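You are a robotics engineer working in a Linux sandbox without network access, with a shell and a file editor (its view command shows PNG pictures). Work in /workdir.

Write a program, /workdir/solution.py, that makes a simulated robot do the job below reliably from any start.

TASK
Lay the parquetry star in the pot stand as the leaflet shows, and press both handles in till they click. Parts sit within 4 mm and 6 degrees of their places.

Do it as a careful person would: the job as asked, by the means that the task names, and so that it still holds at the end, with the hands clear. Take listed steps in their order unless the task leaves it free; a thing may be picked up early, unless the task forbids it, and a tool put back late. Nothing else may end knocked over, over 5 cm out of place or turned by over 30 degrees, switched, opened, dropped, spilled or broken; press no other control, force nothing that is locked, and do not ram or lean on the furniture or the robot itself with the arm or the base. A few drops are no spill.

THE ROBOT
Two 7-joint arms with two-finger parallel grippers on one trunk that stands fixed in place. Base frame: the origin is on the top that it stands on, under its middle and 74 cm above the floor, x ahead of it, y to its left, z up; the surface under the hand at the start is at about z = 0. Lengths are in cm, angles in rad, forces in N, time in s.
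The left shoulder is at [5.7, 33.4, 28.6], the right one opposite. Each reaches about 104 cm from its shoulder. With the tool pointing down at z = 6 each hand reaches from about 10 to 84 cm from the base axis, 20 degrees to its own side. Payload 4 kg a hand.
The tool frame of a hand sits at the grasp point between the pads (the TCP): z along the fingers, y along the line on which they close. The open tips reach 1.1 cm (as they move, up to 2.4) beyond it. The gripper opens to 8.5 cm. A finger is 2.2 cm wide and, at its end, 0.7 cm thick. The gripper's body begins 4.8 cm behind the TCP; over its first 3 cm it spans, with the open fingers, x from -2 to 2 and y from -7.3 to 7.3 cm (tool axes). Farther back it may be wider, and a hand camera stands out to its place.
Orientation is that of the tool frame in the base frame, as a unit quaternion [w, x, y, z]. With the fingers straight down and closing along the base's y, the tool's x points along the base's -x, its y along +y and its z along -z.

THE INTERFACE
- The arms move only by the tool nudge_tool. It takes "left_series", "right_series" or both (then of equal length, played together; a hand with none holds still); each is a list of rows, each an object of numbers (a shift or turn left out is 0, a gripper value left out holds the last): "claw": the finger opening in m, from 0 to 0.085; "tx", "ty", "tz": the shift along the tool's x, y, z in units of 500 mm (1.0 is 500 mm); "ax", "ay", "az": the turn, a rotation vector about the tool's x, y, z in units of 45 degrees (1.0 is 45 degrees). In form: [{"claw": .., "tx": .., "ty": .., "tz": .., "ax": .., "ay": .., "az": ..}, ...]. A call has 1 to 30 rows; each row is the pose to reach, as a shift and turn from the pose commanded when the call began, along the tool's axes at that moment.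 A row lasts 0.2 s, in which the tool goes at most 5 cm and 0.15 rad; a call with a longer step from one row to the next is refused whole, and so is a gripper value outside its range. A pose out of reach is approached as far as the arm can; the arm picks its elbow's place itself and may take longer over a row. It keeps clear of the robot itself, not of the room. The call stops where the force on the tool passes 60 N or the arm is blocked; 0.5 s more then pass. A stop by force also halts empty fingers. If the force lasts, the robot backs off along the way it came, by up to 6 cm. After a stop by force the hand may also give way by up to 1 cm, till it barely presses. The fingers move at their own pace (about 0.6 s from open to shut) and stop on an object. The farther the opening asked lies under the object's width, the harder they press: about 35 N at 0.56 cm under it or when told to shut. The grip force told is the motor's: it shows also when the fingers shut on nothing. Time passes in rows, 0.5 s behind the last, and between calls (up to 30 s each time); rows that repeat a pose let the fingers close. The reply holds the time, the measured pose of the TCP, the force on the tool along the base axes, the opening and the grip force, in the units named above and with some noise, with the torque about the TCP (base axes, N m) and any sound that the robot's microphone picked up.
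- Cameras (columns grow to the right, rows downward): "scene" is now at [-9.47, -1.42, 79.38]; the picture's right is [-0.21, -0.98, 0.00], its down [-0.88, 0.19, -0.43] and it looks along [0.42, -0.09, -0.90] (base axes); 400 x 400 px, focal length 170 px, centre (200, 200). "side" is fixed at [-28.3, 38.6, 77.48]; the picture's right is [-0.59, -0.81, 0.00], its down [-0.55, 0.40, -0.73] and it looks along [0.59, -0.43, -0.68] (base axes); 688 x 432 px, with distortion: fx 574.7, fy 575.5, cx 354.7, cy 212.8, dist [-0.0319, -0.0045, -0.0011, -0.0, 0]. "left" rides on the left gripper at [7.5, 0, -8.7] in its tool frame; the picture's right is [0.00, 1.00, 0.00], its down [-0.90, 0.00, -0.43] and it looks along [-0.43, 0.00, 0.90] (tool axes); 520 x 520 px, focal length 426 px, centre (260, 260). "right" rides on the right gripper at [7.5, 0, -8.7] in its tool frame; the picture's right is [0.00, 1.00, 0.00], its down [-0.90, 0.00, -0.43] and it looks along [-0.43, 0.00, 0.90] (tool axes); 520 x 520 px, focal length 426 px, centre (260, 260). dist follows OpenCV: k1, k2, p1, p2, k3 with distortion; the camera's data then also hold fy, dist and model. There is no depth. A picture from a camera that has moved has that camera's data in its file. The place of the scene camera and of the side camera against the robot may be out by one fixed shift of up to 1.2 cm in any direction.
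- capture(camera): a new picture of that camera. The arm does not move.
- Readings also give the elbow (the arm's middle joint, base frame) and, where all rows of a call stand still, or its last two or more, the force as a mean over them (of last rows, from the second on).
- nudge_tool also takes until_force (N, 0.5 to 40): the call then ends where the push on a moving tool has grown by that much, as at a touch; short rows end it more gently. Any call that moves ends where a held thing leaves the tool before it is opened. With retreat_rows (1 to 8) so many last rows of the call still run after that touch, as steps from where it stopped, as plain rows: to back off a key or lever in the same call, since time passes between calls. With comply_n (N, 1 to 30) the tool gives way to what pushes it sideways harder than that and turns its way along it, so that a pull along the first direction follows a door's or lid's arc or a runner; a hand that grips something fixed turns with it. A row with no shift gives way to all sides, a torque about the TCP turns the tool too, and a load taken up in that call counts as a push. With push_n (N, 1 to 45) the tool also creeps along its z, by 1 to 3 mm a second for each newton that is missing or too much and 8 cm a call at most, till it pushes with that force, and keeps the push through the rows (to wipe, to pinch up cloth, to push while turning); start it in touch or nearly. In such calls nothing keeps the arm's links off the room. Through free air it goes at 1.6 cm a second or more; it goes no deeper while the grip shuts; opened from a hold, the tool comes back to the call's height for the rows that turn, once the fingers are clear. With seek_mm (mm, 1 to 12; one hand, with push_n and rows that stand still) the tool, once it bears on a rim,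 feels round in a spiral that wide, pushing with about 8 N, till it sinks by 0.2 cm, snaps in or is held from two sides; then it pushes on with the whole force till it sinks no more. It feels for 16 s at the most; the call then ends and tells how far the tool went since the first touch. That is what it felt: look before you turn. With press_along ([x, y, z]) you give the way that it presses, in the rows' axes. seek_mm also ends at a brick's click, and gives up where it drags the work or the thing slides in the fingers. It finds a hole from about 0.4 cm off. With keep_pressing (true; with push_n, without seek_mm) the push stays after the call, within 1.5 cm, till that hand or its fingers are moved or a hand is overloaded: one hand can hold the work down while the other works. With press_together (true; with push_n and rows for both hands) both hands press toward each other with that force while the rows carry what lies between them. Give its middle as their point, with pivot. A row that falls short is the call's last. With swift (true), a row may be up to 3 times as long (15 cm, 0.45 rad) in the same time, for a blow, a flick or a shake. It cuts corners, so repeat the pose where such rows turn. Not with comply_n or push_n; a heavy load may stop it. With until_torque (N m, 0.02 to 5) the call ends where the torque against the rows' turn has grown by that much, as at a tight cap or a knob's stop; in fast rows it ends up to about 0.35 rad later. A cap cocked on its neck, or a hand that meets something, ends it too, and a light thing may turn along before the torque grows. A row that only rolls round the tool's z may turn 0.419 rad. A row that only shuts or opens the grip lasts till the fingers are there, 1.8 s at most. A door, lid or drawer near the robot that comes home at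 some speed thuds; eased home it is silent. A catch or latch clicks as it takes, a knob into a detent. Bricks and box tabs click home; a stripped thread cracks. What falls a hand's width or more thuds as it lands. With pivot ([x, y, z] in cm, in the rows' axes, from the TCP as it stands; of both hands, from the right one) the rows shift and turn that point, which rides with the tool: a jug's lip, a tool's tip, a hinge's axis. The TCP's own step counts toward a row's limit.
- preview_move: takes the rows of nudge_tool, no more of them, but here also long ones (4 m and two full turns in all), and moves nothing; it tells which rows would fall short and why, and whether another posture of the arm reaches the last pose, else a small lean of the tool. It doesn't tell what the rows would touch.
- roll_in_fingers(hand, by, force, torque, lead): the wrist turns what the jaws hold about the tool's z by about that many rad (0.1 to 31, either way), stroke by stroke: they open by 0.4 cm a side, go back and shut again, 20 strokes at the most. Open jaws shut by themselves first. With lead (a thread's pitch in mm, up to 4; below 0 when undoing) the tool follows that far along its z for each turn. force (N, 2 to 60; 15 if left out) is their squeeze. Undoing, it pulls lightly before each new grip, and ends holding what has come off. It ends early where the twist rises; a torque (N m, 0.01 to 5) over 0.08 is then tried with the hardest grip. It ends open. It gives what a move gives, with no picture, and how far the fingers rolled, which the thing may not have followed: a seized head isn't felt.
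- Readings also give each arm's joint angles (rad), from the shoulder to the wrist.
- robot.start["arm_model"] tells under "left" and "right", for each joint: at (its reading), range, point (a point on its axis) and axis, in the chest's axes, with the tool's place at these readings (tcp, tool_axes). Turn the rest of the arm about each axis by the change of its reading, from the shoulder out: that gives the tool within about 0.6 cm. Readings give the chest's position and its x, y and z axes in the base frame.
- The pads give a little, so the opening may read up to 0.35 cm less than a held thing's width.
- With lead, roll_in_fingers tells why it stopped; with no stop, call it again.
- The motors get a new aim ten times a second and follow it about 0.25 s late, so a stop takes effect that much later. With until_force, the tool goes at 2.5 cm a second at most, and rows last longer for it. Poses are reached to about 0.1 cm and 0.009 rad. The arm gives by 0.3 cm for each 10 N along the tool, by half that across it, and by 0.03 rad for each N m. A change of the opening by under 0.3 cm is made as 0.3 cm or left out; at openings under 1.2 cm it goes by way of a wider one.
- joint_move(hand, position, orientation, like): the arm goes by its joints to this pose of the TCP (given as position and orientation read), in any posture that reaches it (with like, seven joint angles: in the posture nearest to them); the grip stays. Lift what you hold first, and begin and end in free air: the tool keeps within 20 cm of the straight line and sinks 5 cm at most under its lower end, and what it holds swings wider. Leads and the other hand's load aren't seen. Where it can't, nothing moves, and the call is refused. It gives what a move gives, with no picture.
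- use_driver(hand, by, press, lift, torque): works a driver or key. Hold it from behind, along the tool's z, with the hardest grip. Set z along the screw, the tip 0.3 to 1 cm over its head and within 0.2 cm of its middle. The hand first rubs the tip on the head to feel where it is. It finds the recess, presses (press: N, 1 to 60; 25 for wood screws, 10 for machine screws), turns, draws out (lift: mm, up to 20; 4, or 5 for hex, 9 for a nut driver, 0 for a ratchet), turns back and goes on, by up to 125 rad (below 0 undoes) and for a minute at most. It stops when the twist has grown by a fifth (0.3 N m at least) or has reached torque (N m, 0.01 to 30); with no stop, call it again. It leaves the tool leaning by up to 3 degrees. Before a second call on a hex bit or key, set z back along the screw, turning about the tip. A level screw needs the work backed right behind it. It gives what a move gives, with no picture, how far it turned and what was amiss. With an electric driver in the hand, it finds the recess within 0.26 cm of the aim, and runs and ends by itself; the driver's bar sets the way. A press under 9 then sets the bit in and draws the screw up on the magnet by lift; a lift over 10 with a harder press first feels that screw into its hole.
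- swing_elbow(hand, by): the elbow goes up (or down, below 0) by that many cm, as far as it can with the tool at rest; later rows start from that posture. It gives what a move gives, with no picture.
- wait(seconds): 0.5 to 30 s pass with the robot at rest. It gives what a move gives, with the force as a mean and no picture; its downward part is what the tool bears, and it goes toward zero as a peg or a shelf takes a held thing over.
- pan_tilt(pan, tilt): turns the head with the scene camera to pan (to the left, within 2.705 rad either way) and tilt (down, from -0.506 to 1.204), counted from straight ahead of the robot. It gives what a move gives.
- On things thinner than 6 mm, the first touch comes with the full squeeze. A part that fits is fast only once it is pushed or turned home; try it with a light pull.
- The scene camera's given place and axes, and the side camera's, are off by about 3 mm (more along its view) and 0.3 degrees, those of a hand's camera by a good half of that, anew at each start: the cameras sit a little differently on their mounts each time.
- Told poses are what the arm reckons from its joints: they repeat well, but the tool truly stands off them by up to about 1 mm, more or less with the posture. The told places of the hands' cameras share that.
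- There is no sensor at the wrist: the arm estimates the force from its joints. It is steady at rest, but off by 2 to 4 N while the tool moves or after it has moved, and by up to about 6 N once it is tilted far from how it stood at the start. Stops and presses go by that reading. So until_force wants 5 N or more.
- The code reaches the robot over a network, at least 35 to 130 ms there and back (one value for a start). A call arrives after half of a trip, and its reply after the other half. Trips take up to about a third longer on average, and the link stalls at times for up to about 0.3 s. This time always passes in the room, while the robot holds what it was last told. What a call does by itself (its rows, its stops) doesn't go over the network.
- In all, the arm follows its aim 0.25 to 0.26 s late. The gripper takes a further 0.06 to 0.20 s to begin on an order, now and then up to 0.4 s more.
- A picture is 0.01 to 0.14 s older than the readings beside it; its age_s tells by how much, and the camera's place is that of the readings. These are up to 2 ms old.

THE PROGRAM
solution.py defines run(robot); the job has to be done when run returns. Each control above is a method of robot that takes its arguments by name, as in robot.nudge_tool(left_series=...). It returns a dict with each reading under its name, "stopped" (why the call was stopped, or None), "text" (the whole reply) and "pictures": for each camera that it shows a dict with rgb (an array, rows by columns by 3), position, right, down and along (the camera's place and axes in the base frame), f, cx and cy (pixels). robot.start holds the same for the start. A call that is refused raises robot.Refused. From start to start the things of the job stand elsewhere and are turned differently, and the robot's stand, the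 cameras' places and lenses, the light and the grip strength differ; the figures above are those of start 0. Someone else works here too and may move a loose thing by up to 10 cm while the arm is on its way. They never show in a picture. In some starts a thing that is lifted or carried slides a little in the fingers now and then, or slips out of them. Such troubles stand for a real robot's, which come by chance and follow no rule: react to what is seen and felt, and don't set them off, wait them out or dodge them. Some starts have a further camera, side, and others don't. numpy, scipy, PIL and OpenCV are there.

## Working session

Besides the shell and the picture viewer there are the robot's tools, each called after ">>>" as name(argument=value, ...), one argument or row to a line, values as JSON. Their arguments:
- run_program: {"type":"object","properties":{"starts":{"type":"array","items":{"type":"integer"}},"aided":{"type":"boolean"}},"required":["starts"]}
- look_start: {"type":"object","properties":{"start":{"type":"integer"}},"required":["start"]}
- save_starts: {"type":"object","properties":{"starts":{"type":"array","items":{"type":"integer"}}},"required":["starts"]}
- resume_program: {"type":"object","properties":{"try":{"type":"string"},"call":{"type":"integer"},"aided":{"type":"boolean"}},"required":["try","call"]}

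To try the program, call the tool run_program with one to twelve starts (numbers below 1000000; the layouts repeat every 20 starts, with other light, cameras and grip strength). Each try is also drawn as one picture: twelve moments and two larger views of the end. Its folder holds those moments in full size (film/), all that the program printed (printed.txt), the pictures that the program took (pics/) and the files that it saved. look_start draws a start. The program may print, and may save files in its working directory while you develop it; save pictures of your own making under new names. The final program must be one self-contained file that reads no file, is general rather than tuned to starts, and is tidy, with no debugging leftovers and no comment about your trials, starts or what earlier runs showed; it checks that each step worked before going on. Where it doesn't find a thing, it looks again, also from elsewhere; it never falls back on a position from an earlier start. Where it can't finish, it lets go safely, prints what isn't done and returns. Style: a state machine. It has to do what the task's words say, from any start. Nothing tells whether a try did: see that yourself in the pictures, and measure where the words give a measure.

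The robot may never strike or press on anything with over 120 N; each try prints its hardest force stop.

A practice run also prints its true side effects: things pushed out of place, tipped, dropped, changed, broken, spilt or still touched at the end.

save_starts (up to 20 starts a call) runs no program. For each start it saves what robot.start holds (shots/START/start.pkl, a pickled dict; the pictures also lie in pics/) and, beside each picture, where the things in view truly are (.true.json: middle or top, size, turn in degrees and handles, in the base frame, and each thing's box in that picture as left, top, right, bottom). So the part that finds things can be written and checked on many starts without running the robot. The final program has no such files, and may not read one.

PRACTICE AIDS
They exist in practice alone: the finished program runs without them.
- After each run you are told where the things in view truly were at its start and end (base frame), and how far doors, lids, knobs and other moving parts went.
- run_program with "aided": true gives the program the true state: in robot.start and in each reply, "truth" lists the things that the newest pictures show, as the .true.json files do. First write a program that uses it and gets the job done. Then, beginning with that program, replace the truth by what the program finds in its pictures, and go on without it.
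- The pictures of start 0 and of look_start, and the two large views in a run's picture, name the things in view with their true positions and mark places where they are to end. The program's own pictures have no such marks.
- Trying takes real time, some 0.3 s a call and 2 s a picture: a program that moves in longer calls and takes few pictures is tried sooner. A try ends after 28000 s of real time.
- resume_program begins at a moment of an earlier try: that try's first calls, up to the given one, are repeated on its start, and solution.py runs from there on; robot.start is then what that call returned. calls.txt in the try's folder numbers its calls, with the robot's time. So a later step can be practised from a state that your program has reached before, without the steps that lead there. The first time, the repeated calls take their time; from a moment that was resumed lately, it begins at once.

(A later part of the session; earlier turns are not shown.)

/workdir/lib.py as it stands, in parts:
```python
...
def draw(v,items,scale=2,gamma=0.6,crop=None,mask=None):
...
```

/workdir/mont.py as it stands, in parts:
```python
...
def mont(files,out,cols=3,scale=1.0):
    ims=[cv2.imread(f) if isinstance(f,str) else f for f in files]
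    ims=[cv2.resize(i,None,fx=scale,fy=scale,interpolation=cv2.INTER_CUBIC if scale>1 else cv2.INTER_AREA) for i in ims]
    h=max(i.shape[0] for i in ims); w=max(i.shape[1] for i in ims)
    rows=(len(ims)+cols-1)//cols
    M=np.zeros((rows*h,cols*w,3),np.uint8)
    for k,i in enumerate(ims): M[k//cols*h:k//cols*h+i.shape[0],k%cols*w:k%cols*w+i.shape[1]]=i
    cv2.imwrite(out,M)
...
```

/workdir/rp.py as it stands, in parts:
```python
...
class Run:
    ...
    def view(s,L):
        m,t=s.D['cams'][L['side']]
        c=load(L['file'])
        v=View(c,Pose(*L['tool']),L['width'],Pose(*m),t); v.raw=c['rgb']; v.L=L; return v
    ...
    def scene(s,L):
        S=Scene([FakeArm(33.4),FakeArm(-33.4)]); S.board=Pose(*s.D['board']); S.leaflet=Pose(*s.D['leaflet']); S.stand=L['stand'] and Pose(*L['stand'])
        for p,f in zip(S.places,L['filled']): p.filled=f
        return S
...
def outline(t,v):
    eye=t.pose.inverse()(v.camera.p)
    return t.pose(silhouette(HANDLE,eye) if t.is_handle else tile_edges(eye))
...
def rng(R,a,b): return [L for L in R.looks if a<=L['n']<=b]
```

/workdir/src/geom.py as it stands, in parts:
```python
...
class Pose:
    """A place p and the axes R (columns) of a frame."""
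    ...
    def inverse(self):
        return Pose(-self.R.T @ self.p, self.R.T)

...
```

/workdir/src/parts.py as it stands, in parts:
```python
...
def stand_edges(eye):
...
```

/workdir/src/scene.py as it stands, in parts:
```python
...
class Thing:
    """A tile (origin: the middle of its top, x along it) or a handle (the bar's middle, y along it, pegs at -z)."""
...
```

>>> run_program(
  starts=[554,606,611,612,613,614,615,616,617,618,619,629],
)

```text
start 554: the program ran to its end; ended at 951 s after 641 calls; force stops 0; side effects: none; picture: runs/041_start554/film.png
truly, at the start (base frame, cm): cream diamond middle [35.9, 27.1, 1.2], turned 73.0 degrees; black diamond middle [27.9, 8.0, 1.6], turned 101.0 degrees; cream diamond middle [23.2, -33.7, 1.6], turned -14.0 degrees; black diamond middle [32.0, -27.1, 1.6], turned 24.0 degrees; cream diamond middle [45.1, 6.2, 1.6], turned 90.0 degrees; black diamond middle [45.0, -35.4, 1.6], turned -11.0 degrees; red diamond middle [46.0, 14.4, 1.4], turned -89.0 degrees; red diamond middle [26.1, 16.4, 1.6], turned 13.0 degrees; red diamond middle [38.0, 14.6, 1.6], turned -164.0 degrees; red diamond middle [23.2, -26.5, 1.6], turned -14.0 degrees; red diamond middle [40.8, -26.5, 1.6], turned -8.0 degrees; red diamond middle [32.0, -34.3, 1.6], turned 24.0 degrees; bar handle middle [32.0, 21.2, 3.5], turned -90.0 degrees; bar handle middle [23.1, -46.1, 1.0], turned -91.0 degrees; parquetry leaflet middle [60.3, -7.0, 13.3], turned -91.0 degrees; pot stand middle [32.0, -10.0, 1.8], turned -90.0 degrees
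truly, at the end (base frame, cm): cream diamond middle [28.9, -8.2, 2.6], turned -30.0 degrees; black diamond middle [31.9, -6.3, 2.6], turned 90.0 degrees; cream diamond middle [32.0, -13.6, 2.6], turned -90.0 degrees; black diamond middle [28.9, -11.8, 2.6], turned 30.0 degrees; cream diamond middle [35.0, -8.2, 2.6], turned 30.0 degrees; black diamond middle [35.2, -11.9, 2.6], turned -30.0 degrees; red diamond middle [38.2, -9.9, 2.6], turned 90.0 degrees; red diamond middle [28.8, -4.6, 2.6], turned 30.0 degrees; red diamond middle [35.1, -4.6, 2.6], turned 150.0 degrees; red diamond middle [28.8, -15.5, 2.6], turned -30.0 degrees; red diamond middle [35.1, -15.4, 2.6], turned 30.0 degrees; red diamond middle [25.7, -10.0, 2.6], turned 90.0 degrees; bar handle middle [32.0, -0.2, 3.8], turned -90.0 degrees; bar handle middle [32.0, -19.8, 3.8], turned 90.0 degrees
The star is laid and both handles have clicked.
951s sim 921s real {'retract': 1, 'survey': 1, 'approach': 16, 'pick': 15, 'lay': 12, 'feel': 14, 'slide': 2, 'inspect': 2, 'insert': 2, 'press': 2, 'put_aside': 1}

start 606: the program ran to its end; ended at 1148 s after 761 calls; force stops 0; side effects: none; picture: runs/041_start606/film.png
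truly, at the start (base frame, cm): cream diamond middle [31.4, 27.6, 0.7], turned -83.0 degrees; black diamond middle [18.2, 1.5, 1.6], turned -14.0 degrees; cream diamond middle [18.2, -38.7, 1.6], turned -14.0 degrees; black diamond middle [27.0, -32.1, 1.6], turned 24.0 degrees; cream diamond middle [38.3, 2.0, 1.6], turned 127.0 degrees; black diamond middle [35.8, -38.7, 1.6], turned -8.0 degrees; red diamond middle [27.0, 2.1, 1.6], turned 24.0 degrees; red diamond middle [18.2, 8.7, 1.6], turned -14.0 degrees; red diamond middle [38.3, 18.2, 1.6], turned 174.0 degrees; red diamond middle [18.2, -31.5, 1.6], turned -14.0 degrees; red diamond middle [35.8, -31.5, 1.6], turned -8.0 degrees; red diamond middle [27.0, -39.3, 1.6], turned 24.0 degrees; bar handle middle [45.0, 11.3, 0.6], turned -106.0 degrees; bar handle middle [29.7, -52.7, 0.9], turned -56.0 degrees; parquetry leaflet middle [54.5, -15.0, 13.3], turned -90.0 degrees; pot stand middle [27.0, -15.0, 1.8], turned -90.0 degrees
truly, at the end (base frame, cm): cream diamond middle [23.8, -13.2, 2.6], turned 150.0 degrees; black diamond middle [26.9, -11.3, 2.6], turned -90.0 degrees; cream diamond middle [27.0, -18.6, 2.6], turned -90.0 degrees; black diamond middle [23.9, -16.8, 2.6], turned 30.0 degrees; cream diamond middle [30.1, -13.2, 2.6], turned 30.0 degrees; black diamond middle [30.2, -16.9, 2.6], turned -30.0 degrees; red diamond middle [20.8, -15.0, 2.6], turned 90.0 degrees; red diamond middle [23.8, -9.5, 2.6], turned 30.0 degrees; red diamond middle [23.9, -20.3, 2.6], turned 150.0 degrees; red diamond middle [33.3, -14.9, 2.6], turned -90.0 degrees; red diamond middle [30.1, -20.4, 2.6], turned 30.0 degrees; red diamond middle [30.1, -9.6, 2.6], turned -30.0 degrees; bar handle middle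 [27.0, -24.8, 3.8], turned 90.0 degrees; bar handle middle [26.8, -4.2, 3.0], turned 90.0 degrees
Not done: a handle did not click
1148s sim 1153s real {'retract': 1, 'survey': 1, 'approach': 17, 'pick': 17, 'lay': 12, 'feel': 14, 'slide': 2, 'put_aside': 3, 'inspect': 3, 'insert': 2, 'press': 7, 'lost': 1, 'search': 1}

start 611: the program ran to its end; ended at 1025 s after 730 calls; force stops 0; side effects: none; picture: runs/041_start611/film.png
truly, at the start (base frame, cm): cream diamond middle [32.0, 19.3, 1.6], turned 24.0 degrees; black diamond middle [23.2, 11.5, 1.6], turned -14.0 degrees; cream diamond middle [23.2, -28.7, 1.6], turned -14.0 degrees; black diamond middle [32.0, -22.1, 1.6], turned 24.0 degrees; cream diamond middle [41.6, 12.5, 1.6], turned 99.0 degrees; black diamond middle [40.8, -28.7, 1.6], turned -8.0 degrees; red diamond middle [32.0, 12.1, 1.6], turned 24.0 degrees; red diamond middle [18.9, 20.0, 1.6], turned 40.0 degrees; red diamond middle [44.3, 23.7, 1.6], turned -51.0 degrees; red diamond middle [23.2, -21.5, 1.6], turned -14.0 degrees; red diamond middle [40.8, -21.5, 1.6], turned -8.0 degrees; red diamond middle [32.0, -29.3, 1.6], turned 24.0 degrees; bar handle middle [35.0, 30.5, 1.3], turned 79.0 degrees; bar handle middle [39.3, -35.9, 1.5], turned -171.0 degrees; parquetry leaflet middle [59.7, -4.8, 13.3], turned -96.0 degrees; pot stand middle [32.0, -5.0, 1.8], turned -90.0 degrees
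truly, at the end (base frame, cm): cream diamond middle [29.0, -3.2, 2.6], turned -30.0 degrees; black diamond middle [32.0, -1.2, 2.6], turned -90.0 degrees; cream diamond middle [32.1, -8.7, 2.6], turned -90.0 degrees; black diamond middle [28.7, -6.8, 2.6], turned 30.0 degrees; cream diamond middle [35.0, -3.2, 2.6], turned 30.0 degrees; black diamond middle [35.2, -6.9, 2.6], turned -30.0 degrees; red diamond middle [28.9, 0.5, 2.6], turned 30.0 degrees; red diamond middle [25.7, -5.0, 2.6], turned 90.0 degrees; red diamond middle [35.2, 0.5, 2.6], turned -30.0 degrees; red diamond middle [28.8, -10.4, 2.6], turned -29.0 degrees; red diamond middle [35.2, -10.5, 2.6], turned 30.0 degrees; red diamond middle [38.2, -4.9, 2.6], turned 90.0 degrees; bar handle middle [32.0, 4.8, 3.8], turned -90.0 degrees; bar handle middle [32.0, -14.8, 3.8], turned 90.0 degrees
The star is laid and both handles have clicked.
1025s sim 964s real {'retract': 1, 'survey': 1, 'approach': 19, 'pick': 18, 'lay': 12, 'feel': 13, 'search': 2, 'lost': 1, 'inspect': 4, 'slide': 1, 'refuse': 1, 'put_aside': 2, 'insert': 2, 'press': 2}

start 612: the program ran to its end; ended at 859 s after 622 calls; force stops 0; side effects: none; picture: runs/041_start612/film.png
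truly, at the start (base frame, cm): cream diamond middle [27.0, 19.3, 1.6], turned 24.0 degrees; black diamond middle [18.2, 11.5, 1.6], turned -14.0 degrees; cream diamond middle [18.2, -28.7, 1.6], turned -14.0 degrees; black diamond middle [27.0, -22.1, 1.6], turned 24.0 degrees; cream diamond middle [39.7, 15.7, 1.6], turned -130.0 degrees; black diamond middle [35.8, -28.7, 1.6], turned -8.0 degrees; red diamond middle [27.0, 12.1, 1.6], turned 24.0 degrees; red diamond middle [18.2, 18.7, 1.6], turned -14.0 degrees; red diamond middle [41.6, 24.5, 1.3], turned 146.0 degrees; red diamond middle [18.2, -21.5, 1.6], turned -14.0 degrees; red diamond middle [35.8, -21.5, 1.6], turned -8.0 degrees; red diamond middle [27.0, -29.3, 1.6], turned 24.0 degrees; bar handle middle [33.9, 26.8, 1.5], turned 4.0 degrees; bar handle middle [36.5, -36.8, 1.5], turned -179.0 degrees; parquetry leaflet middle [55.6, -6.7, 13.3], turned -87.0 degrees; pot stand middle [27.0, -5.0, 1.8], turned -90.0 degrees
truly, at the end (base frame, cm): cream diamond middle [23.9, -3.1, 2.6], turned -30.0 degrees; black diamond middle [26.9, -1.2, 2.6], turned 90.0 degrees; cream diamond middle [27.0, -8.6, 2.6], turned -90.0 degrees; black diamond middle [30.0, -6.8, 2.6], turned -30.0 degrees; cream diamond middle [30.0, -3.1, 2.6], turned -150.0 degrees; black diamond middle [23.9, -6.7, 2.6], turned 30.0 degrees; red diamond middle [30.2, 0.5, 2.6], turned -30.0 degrees; red diamond middle [23.8, 0.5, 2.6], turned 30.0 degrees; red diamond middle [33.1, -4.9, 2.6], turned 90.0 degrees; red diamond middle [20.8, -4.9, 2.6], turned -89.0 degrees; red diamond middle [30.1, -10.4, 2.6], turned 30.0 degrees; red diamond middle [23.9, -10.5, 2.6], turned -30.0 degrees; bar handle middle [27.0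, 4.8, 3.8], turned -90.0 degrees; bar handle middle [27.0, -14.8, 3.8], turned 90.0 degrees
The star is laid and both handles have clicked.
859s sim 877s real {'retract': 1, 'survey': 1, 'approach': 16, 'pick': 15, 'lay': 13, 'feel': 13, 'slide': 1, 'withdraw': 1, 'inspect': 2, 'insert': 2, 'press': 2, 'put_aside': 1}

start 613: the program ran to its end; ended at 890 s after 660 calls; force stops 0; side effects: none; picture: runs/041_start613/film.png
truly, at the start (base frame, cm): cream diamond middle [41.8, 19.0, 1.6], turned -17.0 degrees; black diamond middle [23.2, 6.5, 1.6], turned -14.0 degrees; cream diamond middle [23.2, -33.7, 1.6], turned -14.0 degrees; black diamond middle [32.0, -27.1, 1.6], turned 24.0 degrees; cream diamond middle [40.8, 6.5, 1.6], turned -8.0 degrees; black diamond middle [40.8, -33.7, 1.6], turned -8.0 degrees; red diamond middle [32.0, 7.1, 1.6], turned 24.0 degrees; red diamond middle [19.3, 16.2, 1.6], turned 93.0 degrees; red diamond middle [35.2, 28.1, 1.1], turned -92.0 degrees; red diamond middle [23.2, -26.5, 1.6], turned -14.0 degrees; red diamond middle [40.8, -26.5, 1.6], turned -8.0 degrees; red diamond middle [32.0, -34.3, 1.6], turned 24.0 degrees; bar handle middle [33.1, 16.7, 1.5], turned -164.0 degrees; bar handle middle [22.8, -46.3, 1.2], turned -102.0 degrees; parquetry leaflet middle [58.8, -18.0, 13.3], turned -94.0 degrees; pot stand middle [32.0, -10.0, 1.8], turned -90.0 degrees
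truly, at the end (base frame, cm): cream diamond middle [29.0, -8.1, 2.6], turned -30.0 degrees; black diamond middle [32.1, -6.4, 2.6], turned -90.0 degrees; cream diamond middle [32.0, -13.7, 2.6], turned -90.0 degrees; black diamond middle [28.9, -11.9, 2.6], turned 30.0 degrees; cream diamond middle [35.1, -8.2, 2.6], turned 30.0 degrees; black diamond middle [35.1, -11.8, 2.6], turned -31.0 degrees; red diamond middle [28.9, -4.5, 2.6], turned 30.0 degrees; red diamond middle [35.2, -4.5, 2.6], turned 150.0 degrees; red diamond middle [38.2, -10.0, 2.6], turned 89.0 degrees; red diamond middle [28.8, -15.5, 2.6], turned -30.0 degrees; red diamond middle [35.2, -15.5, 2.6], turned 29.0 degrees; red diamond middle [25.8, -9.9, 2.6], turned 90.0 degrees; bar handle middle [32.0, -0.2, 3.8], turned 90.0 degrees; bar handle middle [32.0, -19.8, 3.8], turned 90.0 degrees
The star is laid and both handles have clicked.
890s sim 888s real {'retract': 1, 'survey': 1, 'approach': 17, 'pick': 16, 'lay': 12, 'feel': 12, 'inspect': 2, 'put_aside': 2, 'insert': 2, 'press': 2}

start 614: the program ran to its end; ended at 888 s after 631 calls; force stops 0; side effects: none; picture: runs/041_start614/film.png
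truly, at the start (base frame, cm): cream diamond middle [35.9, 27.1, 1.2], turned 73.0 degrees; black diamond middle [27.9, 8.0, 1.6], turned 101.0 degrees; cream diamond middle [23.2, -33.7, 1.6], turned -14.0 degrees; black diamond middle [32.0, -27.1, 1.6], turned 24.0 degrees; cream diamond middle [45.1, 6.2, 1.6], turned 90.0 degrees; black diamond middle [45.0, -35.4, 1.6], turned -11.0 degrees; red diamond middle [46.0, 14.4, 1.4], turned -89.0 degrees; red diamond middle [26.1, 16.4, 1.6], turned 13.0 degrees; red diamond middle [38.0, 14.6, 1.6], turned -164.0 degrees; red diamond middle [23.2, -26.5, 1.6], turned -14.0 degrees; red diamond middle [40.8, -26.5, 1.6], turned -8.0 degrees; red diamond middle [32.0, -34.3, 1.6], turned 24.0 degrees; bar handle middle [32.0, 21.2, 3.5], turned -90.0 degrees; bar handle middle [23.1, -46.1, 1.0], turned -91.0 degrees; parquetry leaflet middle [60.3, -7.0, 13.3], turned -91.0 degrees; pot stand middle [32.0, -10.0, 1.8], turned -90.0 degrees
truly, at the end (base frame, cm): cream diamond middle [28.9, -8.2, 2.6], turned -30.0 degrees; black diamond middle [31.9, -6.3, 2.6], turned 90.0 degrees; cream diamond middle [32.0, -13.6, 2.6], turned -90.0 degrees; black diamond middle [35.0, -11.8, 2.6], turned 150.0 degrees; cream diamond middle [35.0, -8.1, 2.6], turned 30.0 degrees; black diamond middle [28.9, -11.8, 2.6], turned 30.0 degrees; red diamond middle [38.3, -10.0, 2.6], turned 89.0 degrees; red diamond middle [28.8, -4.5, 2.6], turned 30.0 degrees; red diamond middle [35.1, -4.5, 2.6], turned 150.0 degrees; red diamond middle [28.8, -15.4, 2.6], turned -30.0 degrees; red diamond middle [35.1, -15.4, 2.6], turned 30.0 degrees; red diamond middle [25.7, -9.9, 2.6], turned 90.0 degrees; bar handle middle [32.0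, -0.2, 3.8], turned -90.0 degrees; bar handle middle [32.0, -19.8, 3.8], turned 90.0 degrees
The star is laid and both handles have clicked.
888s sim 844s real {'retract': 1, 'survey': 1, 'approach': 16, 'pick': 15, 'lay': 12, 'feel': 13, 'slide': 1, 'inspect': 2, 'insert': 2, 'press': 2, 'put_aside': 1, 'refuse': 1}

start 615: the program ran to its end; ended at 947 s after 681 calls; force stops 0; side effects: none; picture: runs/041_start615/film.png
truly, at the start (base frame, cm): cream diamond middle [32.0, 14.3, 1.6], turned 24.0 degrees; black diamond middle [23.2, 6.5, 1.6], turned -14.0 degrees; cream diamond middle [23.2, -33.7, 1.6], turned -14.0 degrees; black diamond middle [32.0, -27.1, 1.6], turned 24.0 degrees; cream diamond middle [40.8, 6.5, 1.6], turned -8.0 degrees; black diamond middle [43.7, -36.9, 1.6], turned 97.0 degrees; red diamond middle [32.0, 7.1, 1.6], turned 24.0 degrees; red diamond middle [23.2, 13.7, 1.6], turned -14.0 degrees; red diamond middle [43.5, 23.8, 1.6], turned 41.0 degrees; red diamond middle [23.2, -26.5, 1.6], turned -14.0 degrees; red diamond middle [40.8, -26.5, 1.6], turned -8.0 degrees; red diamond middle [32.0, -34.3, 1.6], turned 24.0 degrees; bar handle middle [34.2, 25.2, 1.3], turned 90.0 degrees; bar handle middle [40.0, -45.5, 1.1], turned -122.0 degrees; parquetry leaflet middle [59.9, -9.4, 13.3], turned -85.0 degrees; pot stand middle [32.0, -10.0, 1.8], turned -90.0 degrees
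truly, at the end (base frame, cm): cream diamond middle [29.0, -8.1, 2.6], turned -30.0 degrees; black diamond middle [32.0, -6.2, 2.6], turned -90.0 degrees; cream diamond middle [32.1, -13.5, 2.6], turned -90.0 degrees; black diamond middle [29.0, -11.8, 2.6], turned 30.0 degrees; cream diamond middle [35.0, -8.2, 2.6], turned 30.0 degrees; black diamond middle [35.2, -11.7, 2.6], turned 150.0 degrees; red diamond middle [35.2, -4.6, 2.6], turned -30.0 degrees; red diamond middle [28.8, -4.6, 2.6], turned 30.0 degrees; red diamond middle [38.3, -10.0, 2.6], turned 91.0 degrees; red diamond middle [28.8, -15.5, 2.6], turned -30.0 degrees; red diamond middle [35.2, -15.5, 2.6], turned 30.0 degrees; red diamond middle [25.8, -9.9, 2.6], turned 90.0 degrees; bar handle middle [32.0, -0.2, 3.8], turned -90.0 degrees; bar handle middle [32.0, -19.8, 3.8], turned 90.0 degrees
The star is laid and both handles have clicked.
947s sim 975s real {'retract': 1, 'survey': 1, 'approach': 16, 'pick': 16, 'lay': 12, 'feel': 13, 'search': 1, 'slide': 1, 'inspect': 2, 'insert': 2, 'press': 2, 'put_aside': 1}

start 616: the program ran to its end; ended at 933 s after 668 calls; force stops 0; side effects: none; picture: runs/041_start616/film.png
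truly, at the start (base frame, cm): cream diamond middle [32.0, 24.3, 1.6], turned 24.0 degrees; black diamond middle [23.2, 16.5, 1.6], turned -14.0 degrees; cream diamond middle [23.2, -23.7, 1.6], turned -14.0 degrees; black diamond middle [32.0, -17.1, 1.6], turned 24.0 degrees; cream diamond middle [40.8, 16.5, 1.6], turned -8.0 degrees; black diamond middle [44.6, -25.5, 1.6], turned 157.0 degrees; red diamond middle [32.0, 17.1, 1.6], turned 24.0 degrees; red diamond middle [20.2, 24.8, 1.6], turned -64.0 degrees; red diamond middle [32.6, 38.5, 0.7], turned -17.0 degrees; red diamond middle [17.9, -3.6, 1.4], turned -101.0 degrees; red diamond middle [40.8, -16.5, 1.6], turned -8.0 degrees; red diamond middle [32.0, -24.3, 1.6], turned 24.0 degrees; bar handle middle [40.9, 32.5, 1.5], turned -68.0 degrees; bar handle middle [37.9, -44.1, 0.6], turned -95.0 degrees; pot stand middle [32.0, 0.0, 1.8], turned -90.0 degrees; parquetry project board middle [32.0, 0.0, 1.2], turned -90.0 degrees
truly, at the end (base frame, cm): cream diamond middle [28.9, 1.8, 2.6], turned -30.0 degrees; black diamond middle [32.0, 3.6, 2.6], turned 90.0 degrees; cream diamond middle [32.0, -3.7, 2.6], turned -90.0 degrees; black diamond middle [28.9, -1.8, 2.6], turned 30.0 degrees; cream diamond middle [35.1, 1.9, 2.6], turned 30.0 degrees; black diamond middle [35.2, -1.9, 2.6], turned 150.0 degrees; red diamond middle [35.1, 5.5, 2.6], turned -30.0 degrees; red diamond middle [28.9, 5.4, 2.6], turned 30.0 degrees; red diamond middle [38.2, 0.0, 2.6], turned -88.0 degrees; red diamond middle [25.7, 0.1, 2.6], turned -90.0 degrees; red diamond middle [35.2, -5.5, 2.6], turned 30.0 degrees; red diamond middle [28.8, -5.5, 2.6], turned -29.0 degrees; bar handle middle [32.0, 9.8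, 3.8], turned -90.0 degrees; bar handle middle [32.0, -9.8, 3.8], turned 90.0 degrees
The star is laid and both handles have clicked.
933s sim 908s real {'retract': 1, 'survey': 1, 'approach': 16, 'search': 1, 'pick': 15, 'lay': 12, 'feel': 14, 'slide': 2, 'put_aside': 1, 'inspect': 3, 'insert': 2, 'press': 2}

start 617: the program ran to its end; ended at 866 s after 643 calls; force stops 0; side effects: none; picture: runs/041_start617/film.png
truly, at the start (base frame, cm): cream diamond middle [35.2, 38.2, 0.7], turned -178.0 degrees; black diamond middle [22.7, 25.7, 1.6], turned 31.0 degrees; cream diamond middle [23.2, -23.7, 1.6], turned -14.0 degrees; black diamond middle [32.0, -17.1, 1.6], turned 24.0 degrees; cream diamond middle [40.8, 16.5, 1.6], turned -8.0 degrees; black diamond middle [43.0, -24.0, 1.6], turned -92.0 degrees; red diamond middle [32.0, 17.1, 1.6], turned 24.0 degrees; red diamond middle [17.9, 3.7, 1.4], turned -79.0 degrees; red diamond middle [42.5, 24.7, 1.6], turned 156.0 degrees; red diamond middle [23.2, -16.5, 1.6], turned -14.0 degrees; red diamond middle [40.8, -16.5, 1.6], turned -8.0 degrees; red diamond middle [32.0, -24.3, 1.6], turned 24.0 degrees; bar handle middle [32.0, 31.2, 3.5], turned -90.0 degrees; bar handle middle [31.4, -36.4, 0.9], turned -89.0 degrees; pot stand middle [32.0, 0.0, 1.8], turned -90.0 degrees; parquetry project board middle [32.0, 0.0, 1.2], turned -90.0 degrees
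truly, at the end (base frame, cm): cream diamond middle [28.8, 1.9, 2.6], turned 150.0 degrees; black diamond middle [32.0, 3.7, 2.6], turned 90.0 degrees; cream diamond middle [32.0, -3.7, 2.6], turned -90.0 degrees; black diamond middle [35.1, -1.8, 2.6], turned -30.0 degrees; cream diamond middle [35.0, 1.8, 2.6], turned 30.0 degrees; black diamond middle [29.0, -1.7, 2.6], turned -150.0 degrees; red diamond middle [35.1, 5.5, 2.6], turned -30.0 degrees; red diamond middle [25.8, 0.0, 2.6], turned -90.0 degrees; red diamond middle [28.9, 5.5, 2.6], turned -150.0 degrees; red diamond middle [28.7, -5.3, 2.6], turned -30.0 degrees; red diamond middle [35.1, -5.5, 2.6], turned 30.0 degrees; red diamond middle [38.3, 0.0, 2.6], turned 89.0 degrees; bar handle middle [32.0, 9.8, 3.8], turned -90.0 degrees; bar handle middle [32.0, -9.8, 3.8], turned 90.0 degrees
The star is laid and both handles have clicked.
866s sim 858s real {'retract': 1, 'survey': 1, 'approach': 15, 'pick': 15, 'lay': 13, 'feel': 14, 'slide': 2, 'put_aside': 1, 'withdraw': 1, 'inspect': 2, 'insert': 2, 'press': 2}

start 618: the program ran to its end; ended at 931 s after 645 calls; force stops 0; side effects: none; picture: runs/041_start618/film.png
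truly, at the start (base frame, cm): cream diamond middle [27.1, 27.6, 1.2], turned 97.0 degrees; black diamond middle [15.9, 5.8, 1.6], turned -153.0 degrees; cream diamond middle [18.2, -33.7, 1.6], turned -14.0 degrees; black diamond middle [27.0, -27.1, 1.6], turned 24.0 degrees; cream diamond middle [35.8, 6.5, 1.6], turned -8.0 degrees; black diamond middle [35.8, -33.7, 1.6], turned -8.0 degrees; red diamond middle [27.0, 7.1, 1.6], turned 24.0 degrees; red diamond middle [18.2, 13.7, 1.6], turned -14.0 degrees; red diamond middle [38.7, 21.1, 1.6], turned -63.0 degrees; red diamond middle [18.2, -26.5, 1.6], turned -14.0 degrees; red diamond middle [35.8, -26.5, 1.6], turned -8.0 degrees; red diamond middle [27.0, -34.3, 1.6], turned 24.0 degrees; bar handle middle [32.6, 24.0, 1.5], turned -150.0 degrees; bar handle middle [34.3, -41.7, 1.5], turned 54.0 degrees; parquetry leaflet middle [54.0, -9.3, 13.3], turned -96.0 degrees; pot stand middle [27.0, -10.0, 1.8], turned -90.0 degrees
truly, at the end (base frame, cm): cream diamond middle [24.0, -8.1, 2.6], turned -30.0 degrees; black diamond middle [27.0, -6.3, 2.6], turned -90.0 degrees; cream diamond middle [27.1, -13.6, 2.6], turned -90.0 degrees; black diamond middle [24.0, -11.8, 2.6], turned 30.0 degrees; cream diamond middle [30.1, -8.2, 2.6], turned 30.0 degrees; black diamond middle [30.2, -11.8, 2.6], turned -30.0 degrees; red diamond middle [30.2, -4.5, 2.6], turned -30.0 degrees; red diamond middle [33.3, -9.9, 2.6], turned 90.0 degrees; red diamond middle [23.8, -4.6, 2.6], turned -150.0 degrees; red diamond middle [20.7, -10.0, 2.6], turned -90.0 degrees; red diamond middle [30.2, -15.5, 2.6], turned 30.0 degrees; red diamond middle [23.9, -15.4, 2.6], turned -30.0 degrees; bar handle middle [27.0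, -0.2, 3.8], turned 90.0 degrees; bar handle middle [27.0, -19.8, 3.8], turned -90.0 degrees
The star is laid and both handles have clicked.
931s sim 957s real {'retract': 1, 'survey': 1, 'approach': 15, 'pick': 14, 'lay': 12, 'feel': 14, 'slide': 2, 'inspect': 2, 'insert': 2, 'press': 2}

start 619: the program ran to its end; ended at 981 s after 660 calls; force stops 0; side effects: none; picture: runs/041_start619/film.png
truly, at the start (base frame, cm): cream diamond middle [32.0, 24.3, 1.6], turned 24.0 degrees; black diamond middle [23.2, 16.5, 1.6], turned -14.0 degrees; cream diamond middle [23.2, -23.7, 1.6], turned -14.0 degrees; black diamond middle [32.0, -17.1, 1.6], turned 24.0 degrees; cream diamond middle [40.8, 16.5, 1.6], turned -8.0 degrees; black diamond middle [45.3, -26.4, 1.6], turned 70.0 degrees; red diamond middle [32.0, 17.1, 1.6], turned 24.0 degrees; red diamond middle [23.8, 26.9, 1.6], turned 69.0 degrees; red diamond middle [49.6, 22.7, 0.7], turned 168.0 degrees; red diamond middle [23.2, -16.5, 1.6], turned -14.0 degrees; red diamond middle [40.8, -16.5, 1.6], turned -8.0 degrees; red diamond middle [36.2, -24.6, 1.6], turned -11.0 degrees; bar handle middle [39.2, 37.7, 1.1], turned 145.0 degrees; bar handle middle [47.0, -40.7, 0.6], turned -176.0 degrees; pot stand middle [32.0, 0.0, 1.8], turned -90.0 degrees; parquetry project board middle [32.0, 0.0, 1.2], turned -90.0 degrees
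truly, at the end (base frame, cm): cream diamond middle [28.9, 1.8, 2.6], turned -30.0 degrees; black diamond middle [32.0, 3.6, 2.6], turned 90.0 degrees; cream diamond middle [32.0, -3.6, 2.6], turned -90.0 degrees; black diamond middle [28.9, -1.9, 2.6], turned 30.0 degrees; cream diamond middle [35.1, 1.8, 2.6], turned 30.0 degrees; black diamond middle [35.2, -1.8, 2.6], turned 150.0 degrees; red diamond middle [28.9, 5.5, 2.6], turned 30.0 degrees; red diamond middle [35.2, 5.5, 2.6], turned 150.0 degrees; red diamond middle [38.3, 0.1, 2.6], turned 90.0 degrees; red diamond middle [25.7, -0.1, 2.6], turned -90.0 degrees; red diamond middle [35.1, -5.5, 2.6], turned 30.0 degrees; red diamond middle [28.8, -5.5, 2.6], turned -30.0 degrees; bar handle middle [32.0, -9.8, 3.8], turned 90.0 degrees; bar handle middle [32.0, 9.8, 3.8], turned -90.0 degrees
The star is laid and both handles have clicked.
981s sim 919s real {'retract': 1, 'survey': 1, 'approach': 15, 'pick': 15, 'lay': 12, 'feel': 14, 'slide': 2, 'inspect': 2, 'insert': 2, 'press': 2, 'put_aside': 1}

start 629: the program ran to its end; ended at 960 s after 690 calls; force stops 0; side effects: none; picture: runs/041_start629/film.png
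truly, at the start (base frame, cm): cream diamond middle [40.8, 31.7, 1.6], turned 121.0 degrees; black diamond middle [24.7, 22.4, 1.6], turned 165.0 degrees; cream diamond middle [23.2, -18.7, 1.6], turned -14.0 degrees; black diamond middle [32.0, -12.1, 1.6], turned 24.0 degrees; cream diamond middle [44.3, 20.1, 1.6], turned -7.0 degrees; black diamond middle [40.8, -18.7, 1.6], turned -8.0 degrees; red diamond middle [35.5, 21.8, 1.6], turned -135.0 degrees; red diamond middle [18.9, 28.9, 1.6], turned 179.0 degrees; red diamond middle [41.9, 41.5, 1.3], turned 86.0 degrees; red diamond middle [23.2, -11.5, 1.6], turned -14.0 degrees; red diamond middle [40.8, -11.5, 1.6], turned -8.0 degrees; red diamond middle [32.0, -19.3, 1.6], turned 24.0 degrees; bar handle middle [32.1, 41.0, 1.1], turned 63.0 degrees; bar handle middle [28.3, -29.7, 1.6], turned -90.0 degrees; parquetry leaflet middle [61.6, 5.2, 13.3], turned -89.0 degrees; pot stand middle [32.0, 5.0, 1.8], turned -90.0 degrees
truly, at the end (base frame, cm): cream diamond middle [29.0, 6.7, 2.6], turned 150.0 degrees; black diamond middle [32.1, 8.6, 2.6], turned -90.0 degrees; cream diamond middle [32.0, 1.4, 2.6], turned -90.0 degrees; black diamond middle [35.1, 3.1, 2.6], turned -30.0 degrees; cream diamond middle [35.1, 6.7, 2.6], turned 30.0 degrees; black diamond middle [28.9, 3.2, 2.6], turned 30.0 degrees; red diamond middle [35.2, 10.4, 2.6], turned 150.0 degrees; red diamond middle [38.3, 5.1, 2.6], turned -90.0 degrees; red diamond middle [28.8, 10.4, 2.6], turned 30.0 degrees; red diamond middle [25.7, 5.1, 2.6], turned 89.0 degrees; red diamond middle [35.1, -0.5, 2.6], turned 30.0 degrees; red diamond middle [28.9, -0.5, 2.6], turned -30.0 degrees; bar handle middle [32.0, 14.8, 3.8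], turned -90.0 degrees; bar handle middle [32.0, -4.8, 3.8], turned 90.0 degrees
The star is laid and both handles have clicked.
960s sim 986s real {'retract': 1, 'survey': 1, 'approach': 17, 'pick': 16, 'lay': 14, 'feel': 13, 'withdraw': 2, 'slide': 1, 'refuse': 1, 'inspect': 2, 'put_aside': 2, 'insert': 2, 'press': 2}
```

```bash
cd /workdir && awk '/handle/{f=1} f' runs/041_start606/log.txt | grep -v "preview" | tail -62 | cut -c1-260
```

```text
 518   709s choose>inspect  cpu 0.0
 518   723s inspect>choose DDDDDDDDDDDD..[] cpu 2.7
 528   723s choose>approach handle [ 30.75 -54.35   0.61] right w7.0/8.3 cost 1.9 -> 13  cpu 0.0
 528   732s approach>pick  cpu 1.0
 534   738s pick>carry  cpu 0.0
 539   743s carry>align  cpu 0.1
 541   743s align>insert  hold [-0.1  -0.03  0.04] [-0.05  5.71  0.98] stand [ 27.08 -14.95   2.58] 0.0 cpu 0.2
 542   770s insert>choose  hold [-0.11  0.01  0.02] [-0.74  6.98  0.99] stand [ 27.08 -14.95   2.58] 0.0 cpu 0.6
    [544] nudge_tool stopped=stopped in row 3 (right hand): the force on the tool changed by as much as was asked; the commanded pose now lies on the row's line, as far along as the tool got heard=None F=[3.2, -0.2, -2.2] [0.2, -0.6, -1.2]
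    [555] nudge_tool stopped=stopped in row 4 (right hand): the force on the tool changed by as much as was asked; the commanded pose now lies on the row's line, as far along as the tool got heard=None F=[3.2, -0.1, -2.1] [0.7, -2.1, -0.2]
    [560] nudge_tool stopped=stopped in row 4 (right hand): the force on the tool changed by as much as was asked; the commanded pose now lies on the row's line, as far along as the tool got heard=None F=[3.0, -0.1, -1.9] [0.7, -2.3, 0.8]
 573   770s choose>press  cpu 0.0
 573   788s press>choose  cpu 0.2
 583   788s choose>press  cpu 0.0
 583   800s press>choose  cpu 0.2
 592   800s choose>press  cpu 0.0
 592   810s press>choose  cpu 0.2
 600   810s choose>press  cpu 0.0
 600   821s press>choose  cpu 0.1
 608   821s choose>press  cpu 0.0
 608   831s press>choose  cpu 0.2
 616   831s choose>press  cpu 0.0
 616   842s press>choose  cpu 0.2
 624   842s choose>approach handle [44.79  9.63  0.51] right w1.2/2.8 cost 0.6 -> [34.    8.93  1.55] SWING cpu 30.0
 624   882s approach>pick  cpu 2.1
 631   890s pick>put_aside  cpu 0.0
 636   891s put_aside>lost  cpu 0.0
    [638] nudge_tool stopped=stopped in row 4 (right hand): the held thing left the tool; the commanded pose is now the measured one heard=None F=[3.0, 0.0, -1.9] [0.4, -2.9, -1.9]
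 638   892s lost>search  cpu 0.0
 639   906s search>choose handle [44.85  9.52  0.58]  cpu 10.7
 649   906s choose>approach handle [44.85  9.52  0.58] right w1.2/2.8 cost 0.7 -> [34.    8.93  1.55] SWING cpu 23.4
 649   952s approach>pick  cpu 2.0
 658   959s pick>put_aside  cpu 0.0
 663   966s put_aside>choose  cpu 0.3
 669   966s choose>approach handle [33.97  8.93  1.61] left w7.0/8.3 cost 1.1 -> 12 SWING cpu 24.3
 669  1012s approach>pick  cpu 1.8
 679  1019s pick>carry  cpu 0.0
 685  1031s carry>align  cpu 0.2
    way n=13 NONE
    [691] joint_move None dq 0.01
    [692] joint_move None dq 0.04
    [693] joint_move None dq 0.05
 695  1031s align>insert  hold [ 0.08 -0.02 -0.02] [ 0.28  0.26 -0.08] stand [ 27.04 -14.93   2.56] 0.2 cpu 0.3
 696  1038s insert>choose  hold [ 0.08 -0.02 -0.02] [ 0.28  0.26 -0.08] stand [ 27.04 -14.93   2.56] 0.2 cpu 0.0
 700  1038s choose>press  cpu 0.0
 700  1064s press>choose  cpu 0.3
    [704] joint_move None dq 0.02
    [705] joint_move None dq 0.01
    [706] joint_move None dq 0.02
    [711] nudge_tool stopped=stopped in row 11 (left hand): the force on the tool changed by as much as was asked; the commanded pose now lies on the row's line, as far along as the tool got heard=None F=[2.6, 2.3, 0.7] [0.5, -1.0, -2.3]
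    [720] nudge_tool stopped=None heard=snap F=[-0.4, 6.8, 23.2] [0.5, -1.1, -2.4]
 721  1064s choose>inspect  cpu 0.0
 721  1078s inspect>choose DtDDDDDDDDDDDt[] cpu 11.9
 731  1078s choose>slide  cpu 0.0
 731  1100s slide>check  cpu 0.0
 737  1106s check>choose  off [-0.09 -0.06  0.26] 0.1 cpu 0.2
 743  1106s choose>feel  cpu 0.0
 743  1113s feel>choose  cpu 0.0
 748  1113s choose>inspect  cpu 0.0
 748  1128s inspect>choose DDDDDDDDDDDDDt[] cpu 13.4
 759  1128s choose>finish  cpu 0.0
    [761] short left [ 0.33  0.06 -0.14] 0.007 q [-0.2  -0.06  0.28  1.88  0.02  1.32  0.72]
```

```bash
cd /workdir && cat > w7.py <<'E'
from rp import *
R=Run('041_start606')
ims=[]
for L in rng(R,530,600)+rng(R,748,756)[:1]:
    v=R.view(L); S=R.scene(L); T=Pose(*L['tool']); t=Thing('handle',T@Pose(*L['hold']))
    print(L['n'],L['state'],T.p,np.degrees(np.pi-T.tilt).round(1), L['width'], t.pose.p)
    it=[(S.stand(stand_edges(S.stand.inverse()(v.camera.p))),(0,255,0))]
    if L['state'] in('insert','align'): it.append((outline(t,v),(255,0,0)))
    ims.append(draw(v,it,scale=1))
mont(ims[:12],'v/a.png',3)
E
python w7.py; sed -n 541,575p runs/041_start606/calls.txt | tr '\n' ';'
```

```text
531 approach [ 39.1  -55.27  11.06] 38.1 8.53 [ 38.81 -54.91   9.66]
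534 approach [ 32.94 -57.14   5.98] 38.0 8.53 [ 32.65 -56.78   4.58]
542 align [27.03 -1.36  8.76] 52.0 7.0 [27.03 -2.78  8.32]
546 insert [27.18 -3.85  7.51] 46.2 7.0 [27.21 -5.16  6.81]
557 insert [27.1  -3.75  7.45] 46.7 7.0 [27.16 -5.01  6.78]
562 insert [26.96 -3.77  7.45] 48.4 7.0 [26.97 -5.06  6.81]
578 press [27.14 -5.06 14.47] 0.3 8.53 [27.15 -4.68 13.06]
587 press [27.13 -5.21 14.47] 0.3 8.53 [27.14 -4.83 13.06]
595 press [27.11 -5.17 14.54] 0.2 8.53 [27.12 -4.78 13.13]
751 inspect [ 27.09 -14.95  15.03] 0.3 8.48 [ 27.6  -15.23  13.67]
541 742.8 s nudge_tool;542 742.8 s capture;543 744.8 s nudge_tool;544 746.0 s nudge_tool;545 746.8 s nudge_tool;546 746.8 s capture;547 747.7 s nudge_tool;548 748.5 s nudge_tool;549 749.2 s nudge_tool;550 750.0 s nudge_tool;551 750.8 s nudge_tool;552 751.5 s nudge_tool;553 752.3 s nudge_tool;554 753.0 s nudge_tool;555 754.4 s nudge_tool;556 755.1 s nudge_tool;557 755.2 s capture;558 756.1 s nudge_tool;559 756.9 s nudge_tool;560 758.1 s nudge_tool;561 758.9 s nudge_tool;562 759.0 s capture;563 760.1 s nudge_tool;564 760.8 s nudge_tool;565 761.6 s nudge_tool;566 762.3 s nudge_tool;567 763.1 s nudge_tool;568 763.9 s nudge_tool;569 764.6 s nudge_tool;570 765.4 s nudge_tool;571 767.8 s nudge_tool;572 769.3 s nudge_tool;573 770.5 s nudge_tool;574 772.7 s swing_elbow;575 772.8 s preview_move;
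```

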